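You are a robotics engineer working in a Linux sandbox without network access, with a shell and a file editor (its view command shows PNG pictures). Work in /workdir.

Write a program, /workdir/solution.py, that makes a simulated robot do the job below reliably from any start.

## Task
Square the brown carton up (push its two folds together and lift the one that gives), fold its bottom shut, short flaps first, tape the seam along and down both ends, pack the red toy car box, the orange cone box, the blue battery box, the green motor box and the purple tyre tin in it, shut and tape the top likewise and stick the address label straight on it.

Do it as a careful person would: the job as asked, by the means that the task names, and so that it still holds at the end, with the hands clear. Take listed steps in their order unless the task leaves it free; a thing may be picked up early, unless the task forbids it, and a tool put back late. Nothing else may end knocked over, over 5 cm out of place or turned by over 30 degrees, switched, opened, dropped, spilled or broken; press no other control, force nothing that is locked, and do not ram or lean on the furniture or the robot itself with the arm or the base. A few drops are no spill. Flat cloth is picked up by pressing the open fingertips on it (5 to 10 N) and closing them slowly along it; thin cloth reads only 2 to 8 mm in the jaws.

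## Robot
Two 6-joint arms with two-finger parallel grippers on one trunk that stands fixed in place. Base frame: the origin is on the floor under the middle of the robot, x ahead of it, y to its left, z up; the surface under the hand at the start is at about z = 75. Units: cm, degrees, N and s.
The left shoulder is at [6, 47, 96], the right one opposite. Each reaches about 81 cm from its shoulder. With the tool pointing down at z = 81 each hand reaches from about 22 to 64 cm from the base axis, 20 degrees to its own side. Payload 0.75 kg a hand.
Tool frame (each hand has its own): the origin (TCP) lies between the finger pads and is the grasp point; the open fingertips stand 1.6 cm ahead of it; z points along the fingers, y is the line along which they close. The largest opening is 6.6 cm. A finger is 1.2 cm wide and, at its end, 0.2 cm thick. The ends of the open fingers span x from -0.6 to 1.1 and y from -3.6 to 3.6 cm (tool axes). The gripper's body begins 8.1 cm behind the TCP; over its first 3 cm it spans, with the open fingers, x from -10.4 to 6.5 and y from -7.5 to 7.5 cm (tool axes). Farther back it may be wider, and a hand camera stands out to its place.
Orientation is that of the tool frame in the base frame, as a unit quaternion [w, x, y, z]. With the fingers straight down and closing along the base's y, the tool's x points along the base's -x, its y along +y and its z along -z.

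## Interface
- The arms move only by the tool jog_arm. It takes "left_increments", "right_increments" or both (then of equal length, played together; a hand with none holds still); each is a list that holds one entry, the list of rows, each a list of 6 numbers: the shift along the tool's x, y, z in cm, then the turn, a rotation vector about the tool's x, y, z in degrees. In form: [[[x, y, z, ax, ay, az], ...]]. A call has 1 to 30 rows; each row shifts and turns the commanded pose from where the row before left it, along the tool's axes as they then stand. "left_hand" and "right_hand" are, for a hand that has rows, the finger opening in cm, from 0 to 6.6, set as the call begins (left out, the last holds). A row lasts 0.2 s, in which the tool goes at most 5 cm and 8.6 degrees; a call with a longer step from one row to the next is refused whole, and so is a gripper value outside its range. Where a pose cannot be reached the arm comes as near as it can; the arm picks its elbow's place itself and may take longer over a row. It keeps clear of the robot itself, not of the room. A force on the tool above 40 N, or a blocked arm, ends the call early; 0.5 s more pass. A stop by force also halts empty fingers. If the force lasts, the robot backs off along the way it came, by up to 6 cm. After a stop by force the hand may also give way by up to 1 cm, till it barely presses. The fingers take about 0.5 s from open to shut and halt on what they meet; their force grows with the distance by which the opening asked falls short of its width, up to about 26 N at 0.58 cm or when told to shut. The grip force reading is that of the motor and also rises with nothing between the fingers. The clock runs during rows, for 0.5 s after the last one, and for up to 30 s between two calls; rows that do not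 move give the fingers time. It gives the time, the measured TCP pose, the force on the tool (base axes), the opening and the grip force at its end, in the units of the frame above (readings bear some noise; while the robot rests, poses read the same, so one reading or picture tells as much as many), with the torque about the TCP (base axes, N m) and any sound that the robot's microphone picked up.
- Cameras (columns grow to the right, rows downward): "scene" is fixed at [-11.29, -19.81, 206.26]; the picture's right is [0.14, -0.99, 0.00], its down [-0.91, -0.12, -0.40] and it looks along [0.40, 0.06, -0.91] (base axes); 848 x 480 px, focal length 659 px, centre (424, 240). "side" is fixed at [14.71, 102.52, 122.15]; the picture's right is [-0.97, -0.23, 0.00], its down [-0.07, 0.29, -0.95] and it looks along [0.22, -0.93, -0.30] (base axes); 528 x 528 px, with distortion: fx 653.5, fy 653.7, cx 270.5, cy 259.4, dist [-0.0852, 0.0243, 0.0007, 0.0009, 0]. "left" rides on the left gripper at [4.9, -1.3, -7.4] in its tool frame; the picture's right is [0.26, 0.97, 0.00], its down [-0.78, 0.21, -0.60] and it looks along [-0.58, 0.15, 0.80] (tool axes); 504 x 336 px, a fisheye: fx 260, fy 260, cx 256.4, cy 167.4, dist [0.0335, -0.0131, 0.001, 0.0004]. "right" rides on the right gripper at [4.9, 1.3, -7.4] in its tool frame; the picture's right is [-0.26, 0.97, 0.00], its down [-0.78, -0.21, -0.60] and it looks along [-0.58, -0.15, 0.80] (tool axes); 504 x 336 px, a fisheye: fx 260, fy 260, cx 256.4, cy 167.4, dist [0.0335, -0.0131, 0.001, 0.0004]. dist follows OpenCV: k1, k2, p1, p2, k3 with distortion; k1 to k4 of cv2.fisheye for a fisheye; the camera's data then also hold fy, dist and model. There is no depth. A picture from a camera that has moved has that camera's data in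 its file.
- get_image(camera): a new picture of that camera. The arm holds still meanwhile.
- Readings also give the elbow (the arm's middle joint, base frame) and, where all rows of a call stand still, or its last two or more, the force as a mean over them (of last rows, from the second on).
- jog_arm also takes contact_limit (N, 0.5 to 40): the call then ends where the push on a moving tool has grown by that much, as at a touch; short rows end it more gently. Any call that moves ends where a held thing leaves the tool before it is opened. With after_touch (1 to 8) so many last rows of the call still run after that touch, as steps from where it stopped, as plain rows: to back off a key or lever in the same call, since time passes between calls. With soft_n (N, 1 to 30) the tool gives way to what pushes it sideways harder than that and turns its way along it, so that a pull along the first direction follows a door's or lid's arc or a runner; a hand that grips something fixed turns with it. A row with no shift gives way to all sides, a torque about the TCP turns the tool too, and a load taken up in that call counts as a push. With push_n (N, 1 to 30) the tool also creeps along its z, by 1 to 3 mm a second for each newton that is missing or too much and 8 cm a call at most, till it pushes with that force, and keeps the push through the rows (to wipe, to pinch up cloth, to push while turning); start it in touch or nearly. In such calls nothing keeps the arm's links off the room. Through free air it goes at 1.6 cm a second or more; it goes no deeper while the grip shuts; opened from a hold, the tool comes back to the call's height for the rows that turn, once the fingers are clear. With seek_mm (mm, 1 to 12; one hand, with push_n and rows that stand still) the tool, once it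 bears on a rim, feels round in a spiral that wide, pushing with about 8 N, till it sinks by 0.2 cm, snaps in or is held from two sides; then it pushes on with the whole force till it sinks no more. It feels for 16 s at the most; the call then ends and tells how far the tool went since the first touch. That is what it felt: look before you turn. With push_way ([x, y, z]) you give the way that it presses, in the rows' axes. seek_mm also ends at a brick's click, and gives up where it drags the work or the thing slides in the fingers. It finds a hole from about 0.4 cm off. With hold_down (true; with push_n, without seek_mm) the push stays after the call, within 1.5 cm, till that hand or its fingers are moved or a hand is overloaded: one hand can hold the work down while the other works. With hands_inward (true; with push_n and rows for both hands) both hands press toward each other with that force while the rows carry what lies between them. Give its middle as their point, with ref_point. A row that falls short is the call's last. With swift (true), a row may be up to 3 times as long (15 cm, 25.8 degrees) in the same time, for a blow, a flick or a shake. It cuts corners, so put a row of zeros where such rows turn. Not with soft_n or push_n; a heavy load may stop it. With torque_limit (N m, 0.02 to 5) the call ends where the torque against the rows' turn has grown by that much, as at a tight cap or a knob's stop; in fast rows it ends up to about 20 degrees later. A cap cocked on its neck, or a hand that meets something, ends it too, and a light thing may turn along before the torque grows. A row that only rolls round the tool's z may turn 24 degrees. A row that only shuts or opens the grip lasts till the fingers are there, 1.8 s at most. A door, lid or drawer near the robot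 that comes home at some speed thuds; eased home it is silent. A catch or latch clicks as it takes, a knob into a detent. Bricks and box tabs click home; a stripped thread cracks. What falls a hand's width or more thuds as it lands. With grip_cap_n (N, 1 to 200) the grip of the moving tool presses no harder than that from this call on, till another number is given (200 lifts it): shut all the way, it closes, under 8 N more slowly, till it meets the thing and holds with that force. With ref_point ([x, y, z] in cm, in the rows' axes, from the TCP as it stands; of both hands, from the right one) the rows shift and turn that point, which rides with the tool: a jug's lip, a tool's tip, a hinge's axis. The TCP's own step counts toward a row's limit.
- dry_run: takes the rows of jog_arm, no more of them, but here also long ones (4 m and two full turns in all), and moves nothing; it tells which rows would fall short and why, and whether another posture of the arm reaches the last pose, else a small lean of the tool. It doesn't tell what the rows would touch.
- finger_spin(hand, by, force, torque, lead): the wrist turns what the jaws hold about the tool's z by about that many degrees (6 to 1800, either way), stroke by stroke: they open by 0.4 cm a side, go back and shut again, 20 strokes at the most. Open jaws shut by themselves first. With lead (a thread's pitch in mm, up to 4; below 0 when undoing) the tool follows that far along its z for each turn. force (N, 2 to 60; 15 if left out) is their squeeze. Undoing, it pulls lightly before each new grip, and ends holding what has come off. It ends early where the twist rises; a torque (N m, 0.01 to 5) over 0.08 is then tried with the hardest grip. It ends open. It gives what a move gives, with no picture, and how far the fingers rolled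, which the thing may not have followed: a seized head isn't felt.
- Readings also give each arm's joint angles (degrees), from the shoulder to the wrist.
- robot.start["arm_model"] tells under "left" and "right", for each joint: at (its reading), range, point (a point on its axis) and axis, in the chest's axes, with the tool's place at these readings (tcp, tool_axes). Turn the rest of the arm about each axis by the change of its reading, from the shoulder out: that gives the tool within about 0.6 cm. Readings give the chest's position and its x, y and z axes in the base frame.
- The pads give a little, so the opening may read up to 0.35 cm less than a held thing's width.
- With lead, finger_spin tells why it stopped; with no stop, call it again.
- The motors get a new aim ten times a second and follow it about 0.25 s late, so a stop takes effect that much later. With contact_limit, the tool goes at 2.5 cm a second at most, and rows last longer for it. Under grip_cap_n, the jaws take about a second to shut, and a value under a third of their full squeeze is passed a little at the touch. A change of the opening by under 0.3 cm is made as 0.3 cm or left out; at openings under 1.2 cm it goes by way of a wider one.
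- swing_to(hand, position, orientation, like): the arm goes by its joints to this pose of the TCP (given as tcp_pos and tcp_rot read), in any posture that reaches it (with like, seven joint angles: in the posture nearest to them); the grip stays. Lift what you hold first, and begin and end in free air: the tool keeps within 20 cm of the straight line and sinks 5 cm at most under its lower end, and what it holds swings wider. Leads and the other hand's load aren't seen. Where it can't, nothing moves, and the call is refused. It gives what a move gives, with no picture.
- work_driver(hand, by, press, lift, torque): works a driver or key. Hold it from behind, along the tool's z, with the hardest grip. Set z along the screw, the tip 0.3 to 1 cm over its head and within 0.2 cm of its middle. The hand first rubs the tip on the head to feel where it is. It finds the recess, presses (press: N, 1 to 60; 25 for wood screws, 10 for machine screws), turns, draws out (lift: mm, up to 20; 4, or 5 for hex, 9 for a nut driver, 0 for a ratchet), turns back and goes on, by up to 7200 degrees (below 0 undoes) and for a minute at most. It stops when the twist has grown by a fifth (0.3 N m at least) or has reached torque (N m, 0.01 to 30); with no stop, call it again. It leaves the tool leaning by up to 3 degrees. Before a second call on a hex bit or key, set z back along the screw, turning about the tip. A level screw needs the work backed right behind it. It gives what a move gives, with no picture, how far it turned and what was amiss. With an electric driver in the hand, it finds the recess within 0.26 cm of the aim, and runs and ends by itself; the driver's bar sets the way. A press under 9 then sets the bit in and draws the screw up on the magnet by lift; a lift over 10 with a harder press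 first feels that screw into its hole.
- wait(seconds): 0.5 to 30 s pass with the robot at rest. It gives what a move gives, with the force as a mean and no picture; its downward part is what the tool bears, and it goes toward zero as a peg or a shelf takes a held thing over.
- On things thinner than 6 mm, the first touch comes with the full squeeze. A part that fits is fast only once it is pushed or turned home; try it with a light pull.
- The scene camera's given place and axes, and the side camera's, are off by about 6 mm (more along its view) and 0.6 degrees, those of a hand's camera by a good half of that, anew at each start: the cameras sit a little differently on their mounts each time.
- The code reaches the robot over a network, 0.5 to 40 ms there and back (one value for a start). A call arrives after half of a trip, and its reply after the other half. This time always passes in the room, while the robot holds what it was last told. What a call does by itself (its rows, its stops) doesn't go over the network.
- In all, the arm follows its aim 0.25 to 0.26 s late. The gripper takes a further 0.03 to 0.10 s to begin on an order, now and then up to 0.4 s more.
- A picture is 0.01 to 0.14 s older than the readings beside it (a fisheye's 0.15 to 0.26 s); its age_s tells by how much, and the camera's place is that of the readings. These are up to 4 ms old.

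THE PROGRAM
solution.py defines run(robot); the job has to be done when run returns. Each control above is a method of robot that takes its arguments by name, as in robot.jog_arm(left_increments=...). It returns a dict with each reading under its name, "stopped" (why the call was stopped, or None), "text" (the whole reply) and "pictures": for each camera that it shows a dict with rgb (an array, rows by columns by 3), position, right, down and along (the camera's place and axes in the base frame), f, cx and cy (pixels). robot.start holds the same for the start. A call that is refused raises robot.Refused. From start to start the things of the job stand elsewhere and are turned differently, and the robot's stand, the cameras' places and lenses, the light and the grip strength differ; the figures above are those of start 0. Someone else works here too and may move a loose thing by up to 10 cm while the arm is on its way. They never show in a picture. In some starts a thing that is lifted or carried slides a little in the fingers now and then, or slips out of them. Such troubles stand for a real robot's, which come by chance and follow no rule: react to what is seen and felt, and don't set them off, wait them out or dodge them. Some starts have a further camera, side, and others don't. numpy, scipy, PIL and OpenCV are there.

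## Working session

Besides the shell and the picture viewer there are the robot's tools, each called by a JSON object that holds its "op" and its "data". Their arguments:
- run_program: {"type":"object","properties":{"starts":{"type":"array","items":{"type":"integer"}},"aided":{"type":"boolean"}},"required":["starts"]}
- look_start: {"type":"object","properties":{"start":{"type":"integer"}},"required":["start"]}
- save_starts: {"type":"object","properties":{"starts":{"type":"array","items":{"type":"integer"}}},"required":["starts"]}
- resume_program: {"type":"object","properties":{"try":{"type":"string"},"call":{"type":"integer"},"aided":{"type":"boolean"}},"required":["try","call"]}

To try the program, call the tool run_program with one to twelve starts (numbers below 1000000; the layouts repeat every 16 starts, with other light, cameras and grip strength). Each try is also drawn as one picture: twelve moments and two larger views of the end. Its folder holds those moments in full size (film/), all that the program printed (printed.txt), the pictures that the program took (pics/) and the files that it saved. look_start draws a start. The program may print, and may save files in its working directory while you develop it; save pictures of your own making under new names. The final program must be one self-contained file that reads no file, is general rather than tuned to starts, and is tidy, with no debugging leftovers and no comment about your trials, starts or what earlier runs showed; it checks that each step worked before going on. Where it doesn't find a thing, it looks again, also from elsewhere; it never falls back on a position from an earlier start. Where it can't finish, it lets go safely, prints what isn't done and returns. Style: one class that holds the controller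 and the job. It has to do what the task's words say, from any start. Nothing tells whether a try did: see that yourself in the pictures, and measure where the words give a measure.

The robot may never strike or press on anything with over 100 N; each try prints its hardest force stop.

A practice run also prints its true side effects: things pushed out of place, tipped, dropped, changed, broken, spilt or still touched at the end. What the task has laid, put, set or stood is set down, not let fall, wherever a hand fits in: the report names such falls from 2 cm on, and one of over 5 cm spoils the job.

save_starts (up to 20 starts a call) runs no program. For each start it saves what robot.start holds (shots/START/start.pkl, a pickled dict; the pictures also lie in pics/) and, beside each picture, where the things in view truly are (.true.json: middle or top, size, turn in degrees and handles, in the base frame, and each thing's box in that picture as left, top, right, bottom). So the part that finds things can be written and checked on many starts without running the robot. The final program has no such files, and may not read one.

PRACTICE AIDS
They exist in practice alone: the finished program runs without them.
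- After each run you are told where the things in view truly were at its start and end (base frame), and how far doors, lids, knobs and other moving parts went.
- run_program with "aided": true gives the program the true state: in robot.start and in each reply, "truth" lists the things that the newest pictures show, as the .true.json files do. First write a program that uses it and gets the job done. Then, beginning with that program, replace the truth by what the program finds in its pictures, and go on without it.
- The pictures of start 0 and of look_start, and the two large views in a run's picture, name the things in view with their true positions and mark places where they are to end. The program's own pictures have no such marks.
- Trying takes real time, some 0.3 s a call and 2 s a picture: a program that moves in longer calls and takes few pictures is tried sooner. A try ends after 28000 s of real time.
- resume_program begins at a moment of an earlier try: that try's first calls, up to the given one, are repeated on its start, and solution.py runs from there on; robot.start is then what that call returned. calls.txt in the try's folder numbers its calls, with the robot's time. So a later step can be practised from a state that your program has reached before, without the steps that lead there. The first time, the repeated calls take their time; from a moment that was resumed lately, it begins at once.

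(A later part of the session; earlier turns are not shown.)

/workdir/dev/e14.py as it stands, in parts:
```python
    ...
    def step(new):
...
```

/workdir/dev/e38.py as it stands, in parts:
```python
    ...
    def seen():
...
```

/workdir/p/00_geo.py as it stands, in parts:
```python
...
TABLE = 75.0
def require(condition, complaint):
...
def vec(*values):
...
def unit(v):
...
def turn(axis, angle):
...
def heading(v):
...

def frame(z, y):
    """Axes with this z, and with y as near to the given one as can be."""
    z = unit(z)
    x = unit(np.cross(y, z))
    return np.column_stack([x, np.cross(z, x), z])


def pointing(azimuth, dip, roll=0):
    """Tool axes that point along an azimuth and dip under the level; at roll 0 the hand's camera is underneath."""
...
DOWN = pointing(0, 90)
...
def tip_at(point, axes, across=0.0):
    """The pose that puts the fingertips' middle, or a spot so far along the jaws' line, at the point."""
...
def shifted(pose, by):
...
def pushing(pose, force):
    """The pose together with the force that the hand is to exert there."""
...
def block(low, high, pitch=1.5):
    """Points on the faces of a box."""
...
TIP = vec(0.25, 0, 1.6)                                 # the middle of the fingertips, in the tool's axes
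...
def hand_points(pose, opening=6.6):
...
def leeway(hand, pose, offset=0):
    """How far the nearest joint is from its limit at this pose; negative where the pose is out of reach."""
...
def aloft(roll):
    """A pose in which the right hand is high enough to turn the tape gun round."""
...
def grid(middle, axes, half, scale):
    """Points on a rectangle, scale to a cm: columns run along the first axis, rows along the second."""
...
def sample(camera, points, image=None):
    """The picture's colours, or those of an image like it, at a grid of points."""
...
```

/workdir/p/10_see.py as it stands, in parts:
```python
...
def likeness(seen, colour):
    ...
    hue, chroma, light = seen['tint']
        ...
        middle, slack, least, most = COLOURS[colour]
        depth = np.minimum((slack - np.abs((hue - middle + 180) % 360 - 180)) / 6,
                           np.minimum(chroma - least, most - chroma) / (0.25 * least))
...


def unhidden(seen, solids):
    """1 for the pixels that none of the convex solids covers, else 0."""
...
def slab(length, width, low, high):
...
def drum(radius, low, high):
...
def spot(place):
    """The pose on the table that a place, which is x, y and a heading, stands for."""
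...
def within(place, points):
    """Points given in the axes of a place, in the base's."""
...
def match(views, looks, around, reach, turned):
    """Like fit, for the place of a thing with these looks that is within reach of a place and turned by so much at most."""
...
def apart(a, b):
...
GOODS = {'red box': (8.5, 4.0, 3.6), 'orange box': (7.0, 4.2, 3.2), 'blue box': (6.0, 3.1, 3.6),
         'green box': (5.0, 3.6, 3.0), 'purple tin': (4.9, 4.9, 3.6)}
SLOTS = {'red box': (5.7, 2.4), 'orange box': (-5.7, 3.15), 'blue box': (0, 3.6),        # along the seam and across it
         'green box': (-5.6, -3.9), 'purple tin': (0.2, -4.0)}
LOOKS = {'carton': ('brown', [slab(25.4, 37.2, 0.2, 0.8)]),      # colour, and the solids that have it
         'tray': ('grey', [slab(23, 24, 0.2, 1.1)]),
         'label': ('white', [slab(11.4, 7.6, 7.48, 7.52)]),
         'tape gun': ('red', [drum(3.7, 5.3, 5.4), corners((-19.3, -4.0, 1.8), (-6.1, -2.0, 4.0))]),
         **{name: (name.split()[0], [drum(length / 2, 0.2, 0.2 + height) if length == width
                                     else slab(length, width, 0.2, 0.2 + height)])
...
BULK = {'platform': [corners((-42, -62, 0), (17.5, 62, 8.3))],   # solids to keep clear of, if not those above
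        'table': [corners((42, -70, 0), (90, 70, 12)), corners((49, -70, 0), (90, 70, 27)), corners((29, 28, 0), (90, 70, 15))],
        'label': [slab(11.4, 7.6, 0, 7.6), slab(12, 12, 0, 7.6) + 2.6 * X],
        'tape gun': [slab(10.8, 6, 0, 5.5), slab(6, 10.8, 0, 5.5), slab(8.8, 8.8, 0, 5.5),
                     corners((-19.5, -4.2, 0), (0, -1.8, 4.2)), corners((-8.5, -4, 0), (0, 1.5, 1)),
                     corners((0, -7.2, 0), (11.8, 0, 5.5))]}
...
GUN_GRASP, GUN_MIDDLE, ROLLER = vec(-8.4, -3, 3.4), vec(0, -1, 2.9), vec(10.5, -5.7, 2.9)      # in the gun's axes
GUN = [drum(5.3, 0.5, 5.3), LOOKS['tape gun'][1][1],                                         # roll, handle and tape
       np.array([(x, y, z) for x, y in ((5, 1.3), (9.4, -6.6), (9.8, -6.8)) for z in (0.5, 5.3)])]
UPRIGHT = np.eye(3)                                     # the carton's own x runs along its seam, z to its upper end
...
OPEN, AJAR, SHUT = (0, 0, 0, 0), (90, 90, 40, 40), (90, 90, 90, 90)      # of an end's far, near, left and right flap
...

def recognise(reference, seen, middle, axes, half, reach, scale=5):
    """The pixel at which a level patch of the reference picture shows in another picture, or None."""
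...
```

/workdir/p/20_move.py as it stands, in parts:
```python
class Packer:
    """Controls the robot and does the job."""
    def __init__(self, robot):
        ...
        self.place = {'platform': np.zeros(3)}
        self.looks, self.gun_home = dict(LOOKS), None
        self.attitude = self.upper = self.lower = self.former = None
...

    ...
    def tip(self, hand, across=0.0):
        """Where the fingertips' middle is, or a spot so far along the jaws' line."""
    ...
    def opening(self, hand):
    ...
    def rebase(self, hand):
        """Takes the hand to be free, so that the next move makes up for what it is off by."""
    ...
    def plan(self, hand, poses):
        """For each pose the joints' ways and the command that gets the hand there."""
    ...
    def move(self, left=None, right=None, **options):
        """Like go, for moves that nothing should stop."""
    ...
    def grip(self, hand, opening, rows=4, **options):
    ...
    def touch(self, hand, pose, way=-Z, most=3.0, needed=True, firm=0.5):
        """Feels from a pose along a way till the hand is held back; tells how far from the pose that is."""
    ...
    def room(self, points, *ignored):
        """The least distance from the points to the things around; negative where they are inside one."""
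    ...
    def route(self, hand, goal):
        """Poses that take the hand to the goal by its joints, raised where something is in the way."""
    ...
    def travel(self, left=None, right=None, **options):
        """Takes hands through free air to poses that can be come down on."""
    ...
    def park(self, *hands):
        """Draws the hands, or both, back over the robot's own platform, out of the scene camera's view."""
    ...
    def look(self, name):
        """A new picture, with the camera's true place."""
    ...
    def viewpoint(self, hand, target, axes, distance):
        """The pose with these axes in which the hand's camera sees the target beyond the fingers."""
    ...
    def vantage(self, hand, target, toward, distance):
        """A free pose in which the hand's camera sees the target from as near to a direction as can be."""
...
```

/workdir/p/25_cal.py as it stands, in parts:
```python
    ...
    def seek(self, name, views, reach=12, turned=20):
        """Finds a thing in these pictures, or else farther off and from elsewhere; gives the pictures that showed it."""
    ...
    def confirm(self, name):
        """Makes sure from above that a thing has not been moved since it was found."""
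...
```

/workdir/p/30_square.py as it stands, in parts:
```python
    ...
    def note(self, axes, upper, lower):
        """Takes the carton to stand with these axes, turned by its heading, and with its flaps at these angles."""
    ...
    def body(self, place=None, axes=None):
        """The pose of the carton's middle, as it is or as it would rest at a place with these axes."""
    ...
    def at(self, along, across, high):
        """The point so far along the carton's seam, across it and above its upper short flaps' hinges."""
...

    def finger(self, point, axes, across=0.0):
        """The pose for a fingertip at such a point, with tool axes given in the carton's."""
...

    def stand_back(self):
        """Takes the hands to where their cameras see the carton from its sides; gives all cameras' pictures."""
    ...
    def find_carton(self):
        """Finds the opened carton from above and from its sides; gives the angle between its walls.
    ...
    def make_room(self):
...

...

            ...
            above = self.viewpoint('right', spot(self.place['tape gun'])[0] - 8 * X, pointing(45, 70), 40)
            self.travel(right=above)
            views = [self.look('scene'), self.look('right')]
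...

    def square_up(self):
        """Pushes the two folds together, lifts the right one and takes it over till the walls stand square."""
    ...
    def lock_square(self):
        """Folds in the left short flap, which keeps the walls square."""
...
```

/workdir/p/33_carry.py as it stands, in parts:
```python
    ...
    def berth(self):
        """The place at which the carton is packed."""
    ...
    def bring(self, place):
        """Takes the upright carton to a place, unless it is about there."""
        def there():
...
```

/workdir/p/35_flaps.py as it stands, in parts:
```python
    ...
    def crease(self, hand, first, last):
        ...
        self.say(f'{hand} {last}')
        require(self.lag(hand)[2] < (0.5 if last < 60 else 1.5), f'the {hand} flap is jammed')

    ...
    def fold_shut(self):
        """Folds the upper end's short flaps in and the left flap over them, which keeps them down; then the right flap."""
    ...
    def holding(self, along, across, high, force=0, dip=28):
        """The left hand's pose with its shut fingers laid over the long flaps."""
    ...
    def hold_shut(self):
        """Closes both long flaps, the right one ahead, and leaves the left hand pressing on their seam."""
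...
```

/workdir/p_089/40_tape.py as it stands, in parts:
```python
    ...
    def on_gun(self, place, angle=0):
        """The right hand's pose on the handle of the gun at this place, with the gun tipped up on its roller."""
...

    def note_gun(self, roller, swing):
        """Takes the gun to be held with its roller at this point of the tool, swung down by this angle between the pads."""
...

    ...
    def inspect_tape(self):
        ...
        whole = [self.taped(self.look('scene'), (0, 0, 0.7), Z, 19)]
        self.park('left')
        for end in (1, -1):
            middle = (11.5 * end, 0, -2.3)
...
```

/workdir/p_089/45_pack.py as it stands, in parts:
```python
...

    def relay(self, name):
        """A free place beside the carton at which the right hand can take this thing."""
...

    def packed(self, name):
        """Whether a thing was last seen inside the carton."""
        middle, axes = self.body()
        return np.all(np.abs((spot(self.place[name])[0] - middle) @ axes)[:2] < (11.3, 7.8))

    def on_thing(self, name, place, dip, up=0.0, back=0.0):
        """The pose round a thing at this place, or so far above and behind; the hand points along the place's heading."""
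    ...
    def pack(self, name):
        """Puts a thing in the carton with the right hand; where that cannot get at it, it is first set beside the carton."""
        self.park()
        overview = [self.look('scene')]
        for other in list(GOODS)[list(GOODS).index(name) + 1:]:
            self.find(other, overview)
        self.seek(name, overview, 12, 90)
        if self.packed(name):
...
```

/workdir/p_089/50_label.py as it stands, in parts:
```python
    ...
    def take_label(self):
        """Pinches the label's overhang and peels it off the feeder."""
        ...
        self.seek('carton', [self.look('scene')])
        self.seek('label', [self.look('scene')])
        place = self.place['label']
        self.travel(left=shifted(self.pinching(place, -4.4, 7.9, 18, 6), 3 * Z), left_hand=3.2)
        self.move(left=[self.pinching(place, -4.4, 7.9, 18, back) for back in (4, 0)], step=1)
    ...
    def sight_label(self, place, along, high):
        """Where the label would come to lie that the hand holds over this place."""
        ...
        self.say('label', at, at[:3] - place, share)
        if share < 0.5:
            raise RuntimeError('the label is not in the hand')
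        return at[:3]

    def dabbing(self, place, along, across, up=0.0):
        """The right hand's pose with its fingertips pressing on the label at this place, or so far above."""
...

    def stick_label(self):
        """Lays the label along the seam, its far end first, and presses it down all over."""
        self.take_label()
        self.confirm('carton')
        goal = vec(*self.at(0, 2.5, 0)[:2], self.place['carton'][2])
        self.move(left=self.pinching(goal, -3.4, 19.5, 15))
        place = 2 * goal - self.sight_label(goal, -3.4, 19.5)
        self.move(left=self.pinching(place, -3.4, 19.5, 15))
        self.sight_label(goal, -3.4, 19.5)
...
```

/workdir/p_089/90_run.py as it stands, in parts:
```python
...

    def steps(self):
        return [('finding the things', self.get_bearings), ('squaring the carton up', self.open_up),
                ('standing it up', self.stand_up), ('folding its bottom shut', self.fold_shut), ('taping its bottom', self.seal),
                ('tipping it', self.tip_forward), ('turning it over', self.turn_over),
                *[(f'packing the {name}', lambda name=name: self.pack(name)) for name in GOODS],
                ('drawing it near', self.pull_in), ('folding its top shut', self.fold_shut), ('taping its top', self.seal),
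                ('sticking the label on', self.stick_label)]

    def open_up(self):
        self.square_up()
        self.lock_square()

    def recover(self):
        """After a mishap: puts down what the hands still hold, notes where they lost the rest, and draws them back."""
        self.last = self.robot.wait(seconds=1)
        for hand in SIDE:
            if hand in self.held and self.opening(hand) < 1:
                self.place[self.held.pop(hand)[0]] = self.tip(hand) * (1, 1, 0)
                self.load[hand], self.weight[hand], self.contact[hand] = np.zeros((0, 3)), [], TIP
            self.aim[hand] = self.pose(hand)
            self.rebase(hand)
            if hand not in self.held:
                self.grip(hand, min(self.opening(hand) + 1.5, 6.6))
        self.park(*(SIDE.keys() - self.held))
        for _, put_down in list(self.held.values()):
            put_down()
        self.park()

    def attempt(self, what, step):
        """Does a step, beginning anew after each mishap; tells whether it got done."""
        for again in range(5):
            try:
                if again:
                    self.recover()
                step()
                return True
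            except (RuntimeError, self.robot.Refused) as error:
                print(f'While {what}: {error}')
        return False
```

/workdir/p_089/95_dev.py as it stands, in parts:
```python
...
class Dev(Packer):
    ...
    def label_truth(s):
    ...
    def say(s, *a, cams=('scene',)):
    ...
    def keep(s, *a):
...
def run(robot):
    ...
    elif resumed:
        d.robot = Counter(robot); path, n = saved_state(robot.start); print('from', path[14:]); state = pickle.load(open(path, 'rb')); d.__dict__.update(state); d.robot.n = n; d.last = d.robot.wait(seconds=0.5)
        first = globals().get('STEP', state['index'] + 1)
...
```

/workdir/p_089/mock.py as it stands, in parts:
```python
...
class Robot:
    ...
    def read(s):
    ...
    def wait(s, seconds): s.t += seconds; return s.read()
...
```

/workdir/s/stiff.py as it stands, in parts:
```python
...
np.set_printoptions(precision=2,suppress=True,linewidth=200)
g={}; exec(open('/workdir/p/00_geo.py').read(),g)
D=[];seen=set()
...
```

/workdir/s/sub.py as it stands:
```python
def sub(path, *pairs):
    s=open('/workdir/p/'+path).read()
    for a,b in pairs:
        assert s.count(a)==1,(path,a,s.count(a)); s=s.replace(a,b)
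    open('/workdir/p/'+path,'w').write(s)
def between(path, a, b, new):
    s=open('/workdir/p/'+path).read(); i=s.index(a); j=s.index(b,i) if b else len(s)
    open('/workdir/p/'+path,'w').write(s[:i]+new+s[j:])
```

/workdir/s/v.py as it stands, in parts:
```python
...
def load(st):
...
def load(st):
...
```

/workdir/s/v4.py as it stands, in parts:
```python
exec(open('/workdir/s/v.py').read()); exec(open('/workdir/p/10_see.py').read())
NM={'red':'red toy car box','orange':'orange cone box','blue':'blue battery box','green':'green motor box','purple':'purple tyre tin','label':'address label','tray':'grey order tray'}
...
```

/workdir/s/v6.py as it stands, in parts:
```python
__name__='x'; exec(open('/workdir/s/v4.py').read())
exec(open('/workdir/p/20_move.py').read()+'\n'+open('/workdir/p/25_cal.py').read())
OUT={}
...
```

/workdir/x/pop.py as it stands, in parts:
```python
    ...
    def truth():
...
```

```bash
cd /workdir; cat > /tmp/e2.py <<'E'
exec(open('s/sub.py').read())
sub('35_flaps.py', ("(0.5 if last < 60 else 1.5)", "(0.75 if last < 60 else 1.5)"))
sub('10_see.py', ("GUN = [drum(5.3", "SWING = 43.5                                            # how far it swings down in the hand, till its butt meets the camera\nGUN = [drum(5.3"))
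between('40_tape.py', "    def note_gun(", None, '''    def note_gun(self, roller):
        """Takes the gun to be held, swung down between the pads, with its roller at this point of the tool."""
        axes = DOWN.T @ turn(Y, SWING)
        self.contact['right'] = roller
        self.load['right'] = roller + (np.vstack([block(s.min(0), s.max(0), 3) for s in BULK['tape gun']]) - ROLLER) @ axes.T
        self.weight['right'] = [(roller + axes @ (GUN_MIDDLE - ROLLER), 3.6 * Z)]

    def take_gun(self):
        """Grips the handle lightly and lifts it, so that the gun swings down between the pads; then grips hard."""
        self.travel(right=self.viewpoint('right', spot(self.place['tape gun'])[0] - 8 * X, pointing(45, 70), 30), right_hand=5)
        require(self.find('tape gun', [self.look('scene'), self.look('right')]), 'the tape gun is not to be seen')
        place = self.place['tape gun']
        if self.gun_home is None:
            self.gun_home = place
        self.travel(right=shifted(self.on_gun(place), 5 * Z))
        self.move(right=self.on_gun(place), step=1.5)
        self.grip('right', 0, rows=7, touching=['right'], grip_cap_n=9)
        require(1.7 < self.opening('right') < 2.9, 'the handle is not between the fingers')
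        del self.place['tape gun']
        self.held['right'] = 'tape gun', self.return_gun
        self.move(right=[pushing(self.on_gun(place, angle), 2 * Z) for angle in range(5, 41, 5)], step=1)
        self.grip('right', 0, touching=['right'], grip_cap_n=200)
        self.note_gun(DOWN.T @ turn(Y, SWING) @ (ROLLER - GUN_GRASP))
        self.move(right=shifted(self.on_gun(place, SWING), 5 * Z), step=1)
        self.say('lifted', self.opening('right'))
        self.travel(right=aloft(0))

    def return_gun(self):
        """Sets the gun down where it was taken from, its roller first."""
        self.travel(right=aloft(0))
        self.move(right=shifted(self.on_gun(self.gun_home, SWING), 6 * Z))
        self.move(right=self.on_gun(self.gun_home, SWING), step=1)
        self.weight['right'], self.load['right'], self.contact['right'] = [], np.zeros((0, 3)), TIP
        self.move(right=[self.on_gun(self.gun_home, angle) for angle in np.linspace(SWING, 0, 8)], step=1, touching=['right'])
        self.say('laid')
        self.grip('right', 5)
        del self.held['right']
        self.place['tape gun'] = self.gun_home
        self.move(right=shifted(self.on_gun(self.gun_home), 8 * Z), step=2)

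    # ------------------------------------------------------------ taping

    def rolling(self, along, high, lean, force=(0, 0), across=0.0):
        """The right hand's pose with the roller over the seam's line, pressing with a force along the seam and upward."""
        level = self.body()[1]
        axes = level @ turn(Y, -lean) @ np.column_stack([-Z, X, -Y]) @ turn(Y, -SWING) @ DOWN
        return pushing((self.at(along, across, high) - axes @ self.contact['right'], axes), level @ vec(force[0], 0, force[1]))

    def line_up(self, *where):
        """Brings the roller over the seam's line, going by where the gun shows from above."""
        self.move(right=self.rolling(*where))
        (point, axes), roller, across = self.pose('right'), self.contact['right'], self.body()[1][:, 1]
        solids = [point + axes @ roller + (points - ROLLER) @ (axes @ DOWN.T @ turn(Y, SWING)).T for points in GUN]
        off, _, share = fit([self.look('scene')], 'amber', lambda by: [points + (*by, 0) for points in solids], vec(0, 0), vec(0.7, 0.7))
        self.say('sighted', off, share)
        if share > 0.4:
            self.note_gun(roller + np.clip(off @ across[:2], -2.5, 2.5) * across @ axes)
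            self.move(right=self.rolling(*where))

    def roll(self, start, end, force):
        """Rolls over a face from one place and lean to another, following the face so that the force stays up."""
        way, deeper, count = np.append(unit(force), 0), 0, int(apart(vec(*start), vec(*end)) / 2.5) + 2
        self.move(right=self.rolling(*start), step=1.5)
        trace = []
        for where in [start, start, *np.linspace(start, end, count)]:
            self.move(right=self.rolling(*(where + deeper * way), force), step=0.6)
            deeper = np.clip(deeper + self.lag('right') @ unit(self.aim['right'][2]), -2, 3)
            trace.append(deeper)
            if len(trace) == 3: self.say('pressed')
        self.say('rolled', np.array(trace), self.last['right_force'])
        self.move(right=self.rolling(*(end + min(deeper, 0) * way)), step=0.6, touching=['right'])

    def tape(self):
        """Rolls tape up the upper end's far wall, along its seam and down its near wall, while the left hand holds it."""
        wall, top, foot = 12.45, 1.9, -5.2
        self.find('carton', [self.look('scene')], 3)
        self.travel(right=self.rolling(4, top + 3.5, 15, across=-20))
        self.move(right=self.rolling(8.5, top + 3.5, 15, across=-12))
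        self.line_up(8.5, top + 3.5, 15)
        self.move(right=self.rolling(8.5, top + 1.5, 15))
        sunk = self.touch('right', self.rolling(8.5, top + 1.5, 15), most=4.5) - 1.5
        self.note_gun(self.contact['right'] + sunk * self.aim['right'][1][2])
        self.say('felt', sunk)
        self.line_up(8.5, top + 1.2, 15)
        self.move(right=[self.rolling(wall + 1.5, top + 1.2, 20), self.rolling(wall + 1.5, foot, 5)], step=1.5)
        self.roll((wall, foot, 5), (wall, -0.3, 12), (-6.5, 0))
        self.move(right=[self.rolling(wall + 1, 0, 15), self.rolling(wall + 0.5, top + 1, 20), self.rolling(10.5, top + 1, 15)], step=1)
        self.roll((10.5, top, 15), (3.5, top, 5), (0, -8))
        self.move(right=self.rolling(3.5, top, 5, (0, -8)))
        self.move(left=[self.holding(-3, -2.4, 0), self.holding(-3, -2.4, 2), self.holding(0, 5, 2, dip=35), self.holding(0, 5, 0, dip=35),
                        self.holding(0, 5, 0, 19, 35)], step=1)
        self.roll((3.5, top, 5), (-10.5, top, 12), (0, -8))
        self.move(right=[self.rolling(-11, top + 4, 12), self.rolling(-6, top + 4, 12, across=-15)], step=2)
        for pose in (aloft(90), aloft(-130), self.rolling(-wall - 2, top + 6, 60, across=-8)):
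            self.travel(right=pose)
        self.line_up(-wall - 2, top + 2, 60)
        self.move(right=self.rolling(-wall - 1.5, -0.5, 60), step=1)
        self.roll((-wall, -0.5, 60), (-wall, foot, 60), (6.5, 0))
        self.move(right=[self.rolling(-wall - 2, foot, 60), self.rolling(-wall - 2, top + 6, 60, across=-8)], step=1.5)
        self.travel(right=aloft(-130))
        self.move(left=[self.holding(0, 5, 0, dip=35), self.holding(0, 7, 5, dip=35)], step=1)

    def shows_tape(self, seen, middle, out, length):
        """Whether the picture shows tape on both sides of the seam's line, over a length of a face about this point."""
        axes = self.body()[1] @ np.column_stack([np.cross(Y, out), Y, out])
        plane = grid(self.at(*middle), axes, (length / 2, 6.5), 4)
        colours = cv2.blur(sample(seen, plane).astype('float32') * self.gains[seen['name']], (5, 3)) + 2
        redness = np.log(colours[..., 0] / colours[..., 2])
        lanes = np.minimum(redness[18:26].max(0), redness[27:35].max(0)) - np.median(np.r_[redness[:10], redness[-10:]])
        self.say('tape', lanes.min(), np.median(lanes), cams=())
        self.keep('tape', sample(seen, grid(self.at(*middle), axes, (length / 2 + 3, 9), 8)), lanes)
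        return lanes.min() > 0.2

    def taped(self):
        """Looks at the seam and at both end walls; tells whether the tape is all there."""
        if not self.shows_tape(self.look('scene'), (0, 0, 0.7), Z, 19):
            self.note(UPRIGHT, AJAR, self.lower)
            return False
        self.park('left')
        for end in (1, -1):
            middle = (11.5 * end, 0, -2.3)
            self.travel(right=self.vantage('right', self.at(*middle), self.body()[1] @ unit((end, -0.5, 0.4)), 26))
            if not self.shows_tape(self.look('right'), middle, end * X, 3.5):
                return False
        return True

    def seal(self):
        """Tapes the upper end shut."""
        if self.upper != SHUT or not self.taped():
            self.hold_shut()
            self.take_gun()
            self.tape()
            self.return_gun()
            self.find_carton()
            require(self.taped(), 'some of the tape is missing')
''')

between('45_pack.py', "    def relay(", None, '''    def on_thing(self, name, place, dip, up=0.0, back=0.0, tilt=0.0):
        """The pose round a thing at this place, or so far above and behind; the hand points along the place's heading.

        With a tilt, hand and thing lean about one of the thing's lower edges.
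        """
        (_, width, height), (middle, level) = GOODS[name], spot(place)
        edge, axes = -np.sign(tilt) * width / 2 * Y, level @ turn(X, tilt) @ pointing(0, dip)
        point = edge + turn(X, tilt) @ (vec(3.3 - abs(SLOTS[name][1]), 0, height - 0.3) - edge)
        return middle + level @ point + up * Z - back * axes[:, 2], axes

    def ease(self, hand, name, place, dip):
        """How well the hand can come down round a thing at this place; negative where it cannot."""
        poses = [self.on_thing(name, place, dip, *off) for off in ((0, 0), (1, 10), (8, 0))]
        free = min(leeway(hand, pose) for pose in poses) - 10
        if free < -10:
            return -99
        points = np.vstack([hand_points(pose, min(GOODS[name][1] + 1.6, 6.6)) for pose in poses])
        return min(free, 12, 8 * self.room(points, name, 'tray'))

    def grasps(self, name, place, hands, dips):
        """Ways to take up a thing at this place, as ease, hand, place and dip, the best first."""
        length, width, _ = GOODS[name]
        places = [place + (0, 0, turned) for turned in range(0, 360, 30 if length == width else 180)]
        return sorted(((self.ease(hand, name, place, dip) - dip / 100, hand, place, dip)
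                       for place in places for hand in hands for dip in dips), key=lambda grasp: -grasp[0])

    def holds(self, hand):
        return 2.3 < self.opening(hand) < 6.3

    def pick(self, name, hands, dips):
        """Takes a thing up by its sides, in the best of these ways; gives the hand and its dip."""
        width, before = GOODS[name][1], vec(0, 0, 0)
        for _ in range(4):
            _, hand, place, dip = self.grasps(name, self.place[name], hands, dips)[0]
            self.travel(**{hand: self.on_thing(name, place, dip, 1, 10), hand + '_hand': 6.6})
            if apart(place, before) < 0.8:
                break
            before = place
            self.seek(name, [self.look(hand), self.look('scene')])
        self.move(**{hand: self.on_thing(name, place, dip, 0.5, 3.5), hand + '_hand': min(width + 1.8, 6.6)}, step=2)
        self.move(**{hand: self.on_thing(name, place, dip)}, step=1, touching=[hand])
        require(self.lag(hand)[2] < 1, f'the fingers do not get round the {name}')
        self.grip(hand, 0, touching=[hand], grip_cap_n=200)
        self.say('gripped', name, hand, dip, place, self.opening(hand))
        require(self.holds(hand), f'the {name} is not between the fingers')
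        point, axes = self.on_thing(name, place, dip)
        self.load[hand] = (within(place, LOOKS[name][1][0]) - point) @ axes
        self.held[hand] = name, lambda: self.put_by(hand, name, dip)
        del self.place[name]
        self.move(**{hand: self.on_thing(name, place, dip, 6)}, step=1.5)
        return hand, dip

    def put(self, hand, name, place, dip, start, over, tilt=0.0):
        """Feels down from a height over a place till the thing rests on what is there, lets it go and rises so high."""
        pose = self.on_thing(name, place, dip, start, tilt=tilt)
        self.move(**{hand: pose}, step=1.5)
        sunk = self.touch(hand, pose, most=start + 1.2, needed=False, firm=0.7)
        self.say('down', name, self.opening(hand), start - sunk)
        require(self.holds(hand), f'the {name} has slipped')
        self.grip(hand, min(self.opening(hand) + 1.2, 6.6), touching=[hand])
        self.load[hand], self.place[name] = np.zeros((0, 3)), place
        del self.held[hand]
        self.move(**{hand: [self.on_thing(name, place, dip, up, tilt=tilt) for up in (6, over)]}, step=2)

    def put_by(self, hand, name, dip):
        """Sets the thing down on the table, at a place from which the right hand can take it to the carton."""
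        def merit(place):
            worst = min(8 * self.room(within(place, block((-4.5, -4, 0.5), (4.5, 4, 0.5))), 'platform'), self.ease(hand, name, place, dip))
            if worst > 0:
                worst = min(worst, max(self.ease('right', name, place + (0, 0, turned), 61) for turned in (0, 180)))
            return min(worst, 9) - 0.1 * apart(place, middle)

        edge = self.place['table'][0]
        middle = vec(max(38, edge + 8), self.place['carton'][1] + 20)
        place = max((vec(*(middle + (x, y)), angle) for x in (-8, -4, 0, 4, 8) for y in (-4, -1, 2, 5) for angle in range(0, 360, 30)
                     if middle[0] + x > edge + 6), key=merit)
        self.say('relay', place, merit(place), cams=())
        self.travel(**{hand: self.on_thing(name, place, dip, 7)})
        self.put(hand, name, place, dip, 2, 7)

    def packed(self, name):
        """Whether a thing was last seen inside the carton."""
        middle, axes = self.body()
        return np.all(np.abs((spot(self.place[name])[0] - middle) @ axes)[:2] < (11.3, 7.8))

    def stow(self, name):
        """Takes a thing to its slot in the carton; the hand leans so that its body keeps clear of the end walls."""
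        self.find_carton()
        self.bring(self.berth())
        self.park('left')
        self.pick(name, ['right'], [61])
        along, across = SLOTS[name]
        slot = vec(*self.at(along, across, 0)[:2], self.place['carton'][2] + 90 * np.sign(across))
        tilt = -6 * np.sign(along * across) * max(abs(along) - 2.8, 0)
        self.travel(right=self.on_thing(name, slot, 61, 20.5, tilt=tilt))
        self.confirm('carton')
        self.put('right', name, slot, 61, 5, 20.5, tilt)
        self.travel(right=self.vantage('right', self.at(0, 0, -8), Z, 32), right_hand=6.6)
        self.seek(name, [self.look('right')], 8, 30)

    def pack(self, name):
        """Puts a thing in the carton with the right hand; where that cannot get at it, it is first set beside the carton."""
        self.park()
        overview = self.look('scene')
        overview['clear'] *= unhidden(overview, [within(self.place['tape gun'], points) for points in BULK['tape gun']])
        for other in GOODS.keys() & self.place.keys() - {name}:
            self.find(other, [overview])
        self.seek(name, [overview], 12, 90)
        if not self.packed(name):
            if self.grasps(name, self.place[name], ['right'], [61])[0][0] < 3:
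                hand, dip = self.pick(name, SIDE, (61, 75, 90))
                self.put_by(hand, name, dip)
            self.stow(name)
        require(self.packed(name), f'the {name} is not in the carton')
        del self.place[name]
''')

sub('50_label.py',
 ('''        self.park()
        self.seek('carton', [self.look('scene')])
        self.seek('label', [self.look('scene')])
        place = self.place['label']
''', '''        self.seek('label', [self.look('scene')])
        place = self.place['label']
'''),
 ('''        if share < 0.5:
            raise RuntimeError('the label is not in the hand')
''', '''        require(share > 0.5, 'the label is not in the hand')
'''),
 ('''    def stick_label(self):
        """Lays the label along the seam, its far end first, and presses it down all over."""
        self.take_label()
        self.confirm('carton')
''', '''    def lay_label(self):
        """Lays the label along the seam, its far end first, and presses it on before letting it go."""
        self.find('carton', [self.look('scene')])
'''),
 ('''        self.sight_label(goal, -3.4, 19.5)
        self.travel(right''', '''        self.travel(right'''))
between('50_label.py', "        self.park('left')\n        self.move(right=self.dabbing(goal, 1, 0, 1.5)", None, '''        self.move(right=self.dabbing(goal, 1, 0, 3), step=1)

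    def label_on_carton(self):
        """The label's place on the carton's top, or None."""
        self.park()
        views = [self.look('scene')]
        self.find('carton', views)
        place, _, share = match(views, ('white', [slab(11.4, 7.6, 10.7, 10.9)]), self.place['carton'], 6, 35)
        self.say('on carton', place, place - self.place['carton'], share, self.label_truth(), cams=())
        return place if share > 0.6 and self.over_carton(place) else None

    def stick_label(self):
        """Sticks the label on the carton's top and presses it down all over."""
        if self.label_on_carton() is None:
            self.take_label()
            self.lay_label()
        place = self.label_on_carton()
        require(place is not None, 'the label is not on the carton')
        self.travel(right=self.dabbing(place, 0, 0, 3), right_hand=1.8)
        for along, across in [(along, across) for along in (0, -3.9, 3.9) for across in (0, -2.6, 2.6)]:
            self.move(right=[self.dabbing(place, along, across, up) for up in (2.2, 0, 0, 0, 2.2)], step=1)
        place = self.label_on_carton()
        require(place is not None and abs(place[2] - self.place['carton'][2]) < 8, 'the label is not straight on the carton')
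''')
sub('45_pack.py', ('''    def packed(self, name):
        """Whether a thing was last seen inside the carton."""
        middle, axes = self.body()
        return np.all(np.abs((spot(self.place[name])[0] - middle) @ axes)[:2] < (11.3, 7.8))

''', ''), ("if not self.packed(name)", "if not self.over_carton(self.place[name])"), ("require(self.packed(name)", "require(self.over_carton(self.place[name])"))
sub('30_square.py', ('''    def finger(self''', '''    def over_carton(self, place):
        """Whether a place lies within the upright carton's walls."""
        middle, axes = self.body()
        return np.all(np.abs((spot(place)[0] - middle) @ axes)[:2] < (11.3, 7.8))

    def finger(self'''))

between('90_run.py', "    def steps(", "    def attempt(", '''    def steps(self):
        return [('finding the things', self.get_bearings), ('squaring the carton up', self.open_up),
                ('standing it up', self.stand_up), ('folding its bottom shut', self.fold_shut), ('taping its bottom', self.seal),
                ('turning it over', self.turn_over),
                *[(f'packing the {name}', lambda name=name: self.pack(name)) for name in GOODS],
                ('folding its top shut', self.fold_top), ('taping its top', self.seal), ('sticking the label on', self.stick_label)]

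    def open_up(self):
        if self.attitude is None:
            self.square_up()
            self.lock_square()
        require(self.find_carton() > 72, 'its walls do not stand square')

    def fold_top(self):
        self.find_carton()
        self.fold_shut()

    def withdraw(self):
        """Puts down what the hands still hold, notes where they lost the rest, and draws them back."""
        self.last = self.robot.wait(seconds=1)
        for hand in SIDE:
            point, axes = self.aim[hand] = self.pose(hand)
            self.rebase(hand)
            if hand in self.held and self.opening(hand) < 1:
                self.place[self.held.pop(hand)[0]] = self.tip(hand) * (1, 1, 0)
                self.load[hand], self.weight[hand], self.contact[hand] = np.zeros((0, 3)), [], TIP
            if hand not in self.held:
                self.grip(hand, min(self.opening(hand) + 1.5, 6.6))
                away = point + (6 * Z if axes[2, 2] < -0.75 else 2 * Z - 4 * axes[:, 2]), axes
                if leeway(hand, away) > 6:
                    self.move(**{hand: away}, step=1.5)
        for hand in SIDE.keys() - self.held:
            self.park(hand)
        for _, put_down in list(self.held.values()):
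            put_down()
        self.park()

    def recover(self):
        """After a mishap: frees the hands, and looks at how things now are."""
        self.withdraw()
        if self.attitude is not None:
            self.find_carton()

''')
sub('95_dev.py', ("d.__dict__.update(state);", "d.former = None; d.__dict__.update(state);"))
E
python /tmp/e2.py; cat > p/mockpatch.py <<'E'
import sys
def _touch(s, hand, pose, way=-Z, most=3, needed=True, firm=.5):
    s.move(**{hand: pose if firm == .5 else shifted(pose, (most - 1.4) * way)}); return 0 if needed is False or most < 4 else 1.5
Packer.touch = _touch
_mr = Packer.make_room
def _make_room(s):
    def find(name, *a, **k):
        b = sys._getframe(1).f_locals.get('best')
        if name == 'carton' and b is not None: s.place[name] = b
    s.seek = find; _mr(s); del s.seek
Packer.make_room = _make_room
_lag = Packer.lag
def _lag2(s, hand):
    n = sys._getframe(1).f_code.co_name
    if n == 'tip_forward': return vec(0, .6 * SIDE[hand], 0) * (sys._getframe(1).f_locals['gap'] < -.5)
    return vec(0, -1, 0) if n == 'raise_fold' else vec(0, 0, 0) if n in ('roll', 'crease') else _lag(s, hand)
Packer.lag = _lag2
_tip = Packer.tip
def _tip2(s, hand, across=0.0):
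    p = _tip(s, hand, across)
    return p - 2 * Y if sys._getframe(1).f_code.co_name == 'span' and hand == 'right' and p[2] > 80 else p
Packer.tip = _tip2
Packer.find_carton = lambda s: (s.stand_back(), 90)[1]
Packer.confirm = lambda s, n: 0
Packer.shows_tape = lambda s, *a: True
fit = lambda views, colour, model, guess, steps: (guess, 1, 1)
_pick = Packer.pick
def _pick2(s, name, *a):
    s.handled = list(GOODS) + ['tray']; return _pick(s, name, *a)
Packer.pick = _pick2
def _opening(s, hand):
    n = sys._getframe(1).f_code.co_name
    return .25 if n == 'carry' else 3.5 if n in ('holds', 'put') else 2.2 if n == 'take_gun' else s.last[hand + '_opening']
Packer.opening = _opening
def _on(s):
    s.park(); s.n_on = getattr(s, 'n_on', 0) + 1; return None if s.n_on == 1 else vec(*s.at(0, 2.5, 0)[:2], s.place['carton'][2])
Packer.label_on_carton = _on
E
p/b; time python p/mock.py 2>&1 | tail -30
```

```text
park           lim=((19.0,r,4,12),11) arms=((5.5,12),9) room=((14.1,l,12,tabl),7) speed=((-7.2,r,12),11)
1  the carton up lim=((5.8,l,5,936),11) arms=((8.0,933),2) room=((-0.3,r,899,tape),2) speed=((-10.0,l,1499),12)
2 standing it up lim=((25.4,r,2,971),15) arms=((18.8,977),15) room=((0.8,r,973,plat),11) speed=((-11.6,r,977),15)
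3 ts bottom shut lim=((16.8,l,4,1068),11) arms=((0.6,1068),2) room=((8.6,l,1082,tabl),11) speed=((-11.0,l,1082),2)
4 ing its bottom lim=((15.5,r,4,1181),1) arms=((1.7,1245),0) room=((-3.1,r,1179,tabl),13) speed=((-10.8,l,1138),0)
5 urning it over lim=((8.3,r,5,974),0) arms=((14.7,1012),0) room=((0.6,r,974,plat),2) speed=((-11.5,r,971),0)
6 ng the red box lim=((5.3,r,4,1328),0) arms=((16.6,1376),0) room=((-0.3,l,1334,labe),9) speed=((-12.9,r,1385),11)
7 the orange box lim=((16.3,l,1,1372),9) arms=((15.7,1376),0) room=((0.4,l,1372,top),0) speed=((-11.4,l,1371),8)
8 g the blue box lim=((14.9,l,1,1372),12) arms=((15.7,1376),0) room=((-0.2,l,1334,labe),11) speed=((-10.9,r,1383),1)
9  the green box lim=((12.3,r,4,1386),12) arms=((15.5,1376),15) room=((0.6,l,1372,top),15) speed=((-10.7,r,1328),12)
10 the purple tin lim=((14.7,r,1,1334),13) arms=((18.0,1376),15) room=((1.4,l,1343,top),7) speed=((-11.2,r,1328),6)
11 g its top shut lim=((15.2,l,1,1092),0) arms=((0.6,1101),12) room=((2.5,l,1092,plat),11) speed=((-11.8,l,1082),12)
12 taping its top lim=((15.5,l,1,1141),15) arms=((1.7,1245),0) room=((-3.1,r,1179,tabl),13) speed=((-11.1,r,1277),1)
13 g the label on lim=((14.3,l,1,1452),0) arms=((0.3,1451),0) room=((0.6,l,1420,tabl),7) speed=((-10.0,l,1416),2)
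time 1048
real	2m53.804s
user	5m40.770s
sys	0m0.144s
```

```bash
cd /workdir; cat > /tmp/e3.py <<'E'
exec(open('s/sub.py').read())
sub('10_see.py', ('''def recognise(''', '''def gun_pose(at):
    """The pose of the gun that rests on the table at a place, pitched and rolled by two more angles."""
    axes = turn(Z, at[2]) @ turn(Y, at[3]) @ turn(X, at[4])
    return vec(at[0], at[1], TABLE - (np.vstack(BULK['tape gun']) @ axes[2]).min()), axes


def gun_solids(at):
    middle, axes = gun_pose(at)
    return [middle + points @ axes.T for points in GUN]


def recognise('''))
sub('00_geo.py', ('''def frame(z, y):''', '''def wrapped(angle):
    return (angle + 180) % 360 - 180


def frame(z, y):'''))
sub('10_see.py', ("np.abs((hue - middle + 180) % 360 - 180)", "np.abs(wrapped(hue - middle))"))
sub('40_tape.py',
 ('''    def take_gun(self):
        """Grips the handle lightly and lifts it, so that the gun swings down between the pads; then grips hard."""
        self.travel(right=self.viewpoint('right', spot(self.place['tape gun'])[0] - 8 * X, pointing(45, 70), 30), right_hand=5)
        require(self.find('tape gun', [self.look('scene'), self.look('right')]), 'the tape gun is not to be seen')
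        place = self.place['tape gun']
        if self.gun_home is None:
            self.gun_home = place
''', '''    def find_gun(self):
        self.travel(right=self.viewpoint('right', spot(self.place['tape gun'])[0] - 8 * X, pointing(45, 70), 30), right_hand=5)
        require(self.find('tape gun', [self.look('scene'), self.look('right')]), 'the tape gun does not lie where it should')
        return self.place['tape gun']

    def take_gun(self):
        """Grips the handle lightly and lifts it, so that the gun swings down between the pads; then grips hard."""
        self.gun_astray, place = True, self.find_gun()
        if self.gun_home is None:
            self.gun_home = place
'''),
 ('''    # ------------------------------------------------------------ taping
''', '''    def sight_fallen_gun(self):
        """The gun's place, pitch and roll, whichever way it lies."""
        def likeliest(around, reach):
            starts = [np.r_[match(views, ('amber', [points - TABLE * Z for points in gun_solids((0, 0, 0, *lie))]), around, reach, 175)[0], lie]
                      for lie in ((0, 0), (30, 0), (0, 180), (30, 180), (-5, 90), (-20, -90), (20, -90))]
            return max((fit(views, 'amber', gun_solids, start, vec(0.7, 0.7, 4, 5, 8)) for start in starts), key=lambda result: result[1])

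        self.park()
        views = [self.look('scene')]
        rough = likeliest(self.place['tape gun'], 25)[0]
        self.place['tape gun'] = rough[:3]
        for toward in ((-0.5, -0.5, 1), (0.5, 0.2, 1)):
            self.travel(right=self.vantage('right', gun_solids(rough)[1].mean(0), unit(toward), 38), right_hand=6.6)
            views.append(self.look('right'))
        at, score, share = likeliest(rough, 10)
        self.say('fallen', rough, at, score, share, self.robot.truth.get('red tape gun'), cams=())
        self.keep('fallen', at, [{k: v for k, v in p.items() if k != 'tint'} for p in views], self.gains, dict(self.robot.truth))
        require(share > 0.5, 'the tape gun is not to be seen')
        return np.r_[at[:2], wrapped(at[2:])]

    def hang_and_lay(self, at):
        """Lifts the gun by its butt till it hangs, and lays it down on its plate."""
        def arc(foot, direction, angles, lean, roll):
            return [(foot + turn(Z, direction) @ turn(Y, angle) @ vec(-29, 0, 3.3), pointing(direction, 90 - lean * angle, roll))
                    for angle in angles]

        def ease(plan):
            return min(15, *(leeway('right', pose) for pose in plan[0] + plan[1]))

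        middle, axes = gun_pose(at)
        foot = middle + axes @ vec(-17.4, -3, 2.9) - turn(Z, at[2]) @ turn(Y, at[3]) @ vec(-29, 0, 2.9)
        rise, fall, place = max(((arc(foot, at[2], np.linspace(at[3], 90, 10), lean, roll + 180 * (axes[2, 2] < 0)),
                                  arc(within(place, (11.6, -3, 0)), place[2], range(90, -1, -10), 0.45, roll), place)
                                 for roll in (0, 180) for lean in (0, 0.45)
                                 for place in self.gun_home + np.outer((0, 30, -30), Z)), key=ease)
        self.travel(right=shifted(rise[0], 9 * Z), right_hand=5.5)
        self.move(right=rise[0], step=1.5)
        self.grip('right', 0, rows=7, touching=['right'], grip_cap_n=12)
        require(1.7 < self.opening('right') < 2.9, 'the handle is not between the fingers')
        self.move(right=[pushing(pose, 3 * Z) for pose in rise + [shifted(rise[-1], 3 * Z)]], step=1.5)
        self.say('hanging', self.opening('right'))
        self.travel(right=shifted(fall[0], 3 * Z))
        self.say('turned', self.opening('right'))
        self.move(right=fall, step=1.5, touching=['right'])
        self.grip('right', 5)
        self.move(right=shifted(fall[-1], 8 * Z), step=2)
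        self.place['tape gun'] = place

    def right_gun(self):
        """Sees to it that the gun, which may have fallen, lies on its plate with its handle toward the robot."""
        for _ in range(4):
            at = self.sight_fallen_gun()
            self.place['tape gun'] = at[:3]
            middle, axes = gun_pose(at)
            if abs(axes[2, 1]) > 0.7:       # on its edge
                push = [tip_at(middle + side * axes[:, 2] + 3 * Z, DOWN) for side in (8, -1.5)]
                self.travel(right=shifted(push[0], 6 * Z), right_hand=0)
                self.move(right=[*push, shifted(push[1], 6 * Z)], step=1)
            elif axes[2, 2] < 0.97 or abs(at[2]) > 60:
                self.hang_and_lay(at)
            else:
                return
        raise RuntimeError('the tape gun does not lie flat')

    def tidy_gun(self):
        """Makes sure that the gun lies where it was taken from."""
        def at_home():
            place = self.find_gun()
            return apart(place, self.gun_home) < 3 and abs(place[2] - self.gun_home[2]) < 15

        if not at_home():
            self.take_gun()
            self.return_gun()
            require(at_home(), 'the tape gun is not back in its place')
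        self.gun_astray = False

    # ------------------------------------------------------------ taping
'''),
 ('''            require(self.taped(), 'some of the tape is missing')
''', '''            require(self.taped(), 'some of the tape is missing')
        self.tidy_gun()
'''))
sub('20_move.py', ("self.looks, self.gun_home = dict(LOOKS), None", "self.looks, self.gun_home, self.gun_astray = dict(LOOKS), None, False"))
sub('90_run.py', ("self.place[self.held.pop(hand)[0]] = self.tip(hand) * (1, 1, 0)", "self.place[self.held.pop(hand)[0]] = (point + axes @ np.vstack([TIP, self.load[hand]]).mean(0)) * (1, 1, 0)"),
 ('''        self.withdraw()
''', '''        self.withdraw()
        if self.gun_astray:
            self.right_gun()
'''))
sub('95_dev.py', ("d.former = None;", "d.former = None; d.gun_astray = False;"))
E
python /tmp/e3.py; cat p/x; ls runs/089_start7; grep "==" runs/089_start7/log.txt | tail -3; ls x | tail -3; cat x/$(ls -t x | head -1) | head -20
```

```text
#!/bin/bash
# x NAME [FROM CALL [STEP]] : build with an experiment appended
cd /workdir; n=$1; shift; p/b "$@"; cat x/$n.py >> solution.py
calls.txt
film
film.png
finds.pkl
log.txt
pics
printed.txt
solution.py
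state_141.pkl
state_326.pkl
state_347.pkl
state_364.pkl
state_40.pkl
state_429.pkl
state_526.pkl
state_579.pkl
state_638.pkl
state_697.pkl
state_713.pkl
state_752.pkl
state_79.pkl
state_97.pkl
== 11 packing the purple tin #697 t=1032
== 12 drawing it near #713 t=1056
== 13 folding its top shut #752 t=1129
lab.py
over.py
pop.py
def on_label(s, point, level, dip, back=0.0):
    axes = level @ turn(Y, dip) @ pointing(-30, 0, 90)
    return tip_at(point - back * axes[:, 2], axes)
def lt(s):
    t = s.robot.truth.get('address label'); return f"{t['centre']} {t.get('yaw')} t{t.get('tilt')} {t.get('foot_top_z')}"
def exp(s):
    s.park('left')
    target = spot(s.place['label'])[0] + 13 * Z + 0 * X
    s.travel(right=s.viewpoint('right', target, pointing(85, 22, 180), 27), right_hand=0)
    s.find('label', [s.look('scene')])
    place = s.place['label']; level = spot(place)[1]
    s.travel(left=shifted(on_label(s, within(place, (-4.6, 0, 7.5)), level, 18, 6), 3 * Z), left_hand=2.4)
    s.move(left=on_label(s, within(place, (-4.6, 0, 7.5)), level, 18, 4))
    s.move(left=on_label(s, within(place, (-4.6, 0, 7.5)), level, 18), step=1)
    s.say('at', cams=('right',))
    s.grip('left', 0, touching=['left'], grip_cap_n=200)
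    s.say('shut', s.opening('left'), cams=('right',))
    for up, dip in ((1.5, 22), (4, 30), (8, 30), (12, 25)):
        s.move(left=on_label(s, within(place, (-4.6 + up * 0.1, 0, 7.5 + up)), level, dip), step=0.7)
        s.look('scene')
```

```bash
cd /workdir; cat > /tmp/e4.py <<'E'
exec(open('s/sub.py').read())
sub('40_tape.py', ('''        self.travel(right=shifted(fall[0], 3 * Z))
''', '''        turning = self.route('right', shifted(fall[0], 3 * Z))
        line = np.linspace(self.aim['right'][0], turning[-1][0], len(turning))
        self.move(right=[pushing((point, pose[1]), 3 * Z) for point, pose in zip(line, turning)], step=2)
'''))
E
python /tmp/e4.py; cat > x/gun.py <<'E'
LOUD = 1
def saved_state(start): return '/workdir/runs/089_start7/state_752.pkl', 779
def exp(s):
    s.note(UPRIGHT, SHUT, SHUT); s.gun_home = vec(45.5, -44, 0); s.gun_astray = True
    s.place['tape gun'] = vec(40, -35, 0)
    s.recover(); s.tidy_gun(); s.say('end', s.robot.truth.get('red tape gun'))
Dev.steps = lambda s: [('exp', lambda: exp(s))]
Dev.attempt = lambda s, what, step: step() or True
STEP = 0
E
grep "found tape gun" runs/089_start7/log.txt | head -2; p/x gun
```

```text
 #44 found tape gun [ 51.3 -40.4  -8.3] 0.2 
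 #52 found tape gun [ 51.4 -40.3  -8.1] 0.0 
```

{"op": "resume_program", "data": {"try": "089_start7", "call": 779, "aided": true}}

```text
start 7: the program crashed; ended at 1215 s after 17 calls; force stops 0; side effects: none; picture: runs/091_start7/film.png
truly, at the start (base frame, cm): brown carton middle [43.2, -3.4, 75.2], turned -74.0 degrees; red toy car box middle [32.9, 17.5, 77.2], turned -9.0 degrees; brown carton inside top [38.9, -4.6, 82.8], turned -74.0 degrees; orange cone box middle [33.7, 24.9, 77.0], turned -9.0 degrees; blue battery box middle [37.9, 31.2, 77.2], turned -9.0 degrees; green motor box middle [44.9, 24.1, 76.9], turned -9.0 degrees; purple tyre tin middle [44.0, 16.2, 77.2], turned -9.0 degrees; address label middle [60.9, 18.4, 82.5], turned -97.0 degrees; grey order tray middle [38.7, 23.5, 75.6], turned -9.0 degrees; remote control middle [61.2, 44.0, 76.3], turned -86.0 degrees; plastic pot plant middle [61.4, 53.4, 82.3], turned -90.0 degrees; brown carton left bottom flap middle [34.1, -2.3, 75.8], turned to 0.0 degrees (shut 90.0, open 0.0); brown carton front bottom flap middle [34.7, -5.8, 75.2], turned to 0.0 degrees (shut 90.0, open 0.0); label feeder middle [63.5, 18.1, 78.7], turned -97.0 degrees; brown carton left wall middle [42.3, 0.0, 75.8], turned to 2.0 degrees (shut 90.0, open 0.0); plush bee middle [71.7, 31.7, 77.8]
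truly, at the end (base frame, cm): brown carton middle [42.2, -3.6, 80.2], turned -17.0 degrees; red toy car box middle [46.4, -9.5, 77.5], turned -108.0 degrees; brown carton inside top [39.9, -10.9, 75.8], turned -17.0 degrees; orange cone box middle [38.4, -7.2, 77.2], turned 74.0 degrees; blue battery box middle [42.4, -7.7, 79.2], turned -107.0 degrees; green motor box middle [41.5, -15.3, 77.1], turned 71.0 degrees; purple tyre tin middle [36.6, -14.0, 77.4], turned 122.0 degrees; address label middle [60.9, 18.4, 82.5], turned -97.0 degrees; brown carton back top flap middle [38.8, -15.2, 87.3], turned to 59.4 degrees (shut 90.0, open 0.0); brown carton right top flap middle [47.0, -13.2, 85.0], turned to 88.1 degrees (shut 90.0, open 0.0); red tape gun middle [39.3, -30.5, 81.9], turned -92.0 degrees; brown carton front top flap middle [41.3, -6.4, 87.8], turned to 49.9 degrees (shut 90.0, open 0.0); brown carton right wall middle [50.7, -14.3, 80.2], turned to 89.2 degrees (shut 90.0, open 0.0); brown carton back wall middle [37.8, -18.3, 80.2], turned to 90.8 degrees (shut 90.0, open 0.0); brown carton left top flap middle [33.0, -8.7, 85.1], turned to 87.5 degrees (shut 90.0, open 0.0); grey order tray middle [38.7, 23.5, 75.6], turned -9.0 degrees
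truly, parts that move: brown carton left bottom flap turns from 90 (shut) to 0 (open) degrees: 0 at the start, 0 to 118.1 on the way, 89.7 at the end; brown carton front bottom flap turns from 90 (shut) to 0 (open) degrees: 0 at the start, -4.3 to 90.3 on the way, 90 at the end; brown carton left wall turns from 90 (shut) to 0 (open) degrees: 2 at the start, 2 to 92.1 on the way, 89.2 at the end; brown carton back bottom flap turns from 90 (shut) to 0 (open) degrees: 0 at the start, -2.5 to 90.3 on the way, 90 at the end; brown carton right bottom flap turns from 90 (shut) to 0 (open) degrees: -0 at the start, -0 to 108.3 on the way, 89.7 at the end; brown carton left top flap turns from 90 (shut) to 0 (open) degrees: 0 at the start, 0 to 108.7 on the way, 87.5 at the end; brown carton front top flap turns from 90 (shut) to 0 (open) degrees: 0 at the start, -20.6 to 88.4 on the way, 49.9 at the end; brown carton back wall turns from 90 (shut) to 0 (open) degrees: 178 at the start, 87.9 to 178 on the way, 90.8 at the end
from 089_start7/state_752.pkl
Traceback (most recent call last):
  File "solution.py", line 1717, in run
    if not d.attempt(what, step): print('FAIL', what, d.robot.n); break
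           ~~~~~~~~~^^^^^^^^^^^^
  File "solution.py", line 1731, in <lambda>
    Dev.attempt = lambda s, what, step: step() or True
                                        ~~~~^^
  File "solution.py", line 1730, in <lambda>
    Dev.steps = lambda s: [('exp', lambda: exp(s))]
                                           ~~~^^^
  File "solution.py", line 1729, in exp
    s.recover(); s.tidy_gun(); s.say('end', s.robot.truth.get('red tape gun'))
    ~~~~~~~~~^^
  File "solution.py", line 1626, in recover
    self.right_gun()
    ~~~~~~~~~~~~~~^^
  File "solution.py", line 1267, in right_gun
    at = self.sight_fallen_gun()
  File "solution.py", line 1229, in sight_fallen_gun
    self.say('fallen', rough, at, score, share, self.robot.truth.get('red tape gun'), cams=())
    ~~~~~~~~^^^^^^^^^^^^^^^^^^^^^^^^^^^^^^^^^^^^^^^^^^^^^^^^^^^^^^^^^^^^^^^^^^^^^^^^^^^^^^^^^^
  File "solution.py", line 1683, in say
    print(f' #{n}', *[np.round(v, 2) if isinstance(v, (float, np.ndarray)) else {k: round(float(w), 2) for k, w in v.items()} if isinstance(v, dict) else v for v in a], *[f"{h[0]}{s.lag(h)}" for h in SIDE], s.told(n), s.gun_truth(n))
                                                                                          ~~~~~^^^
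ValueError: could not convert string to float: 'red tape gun'
```

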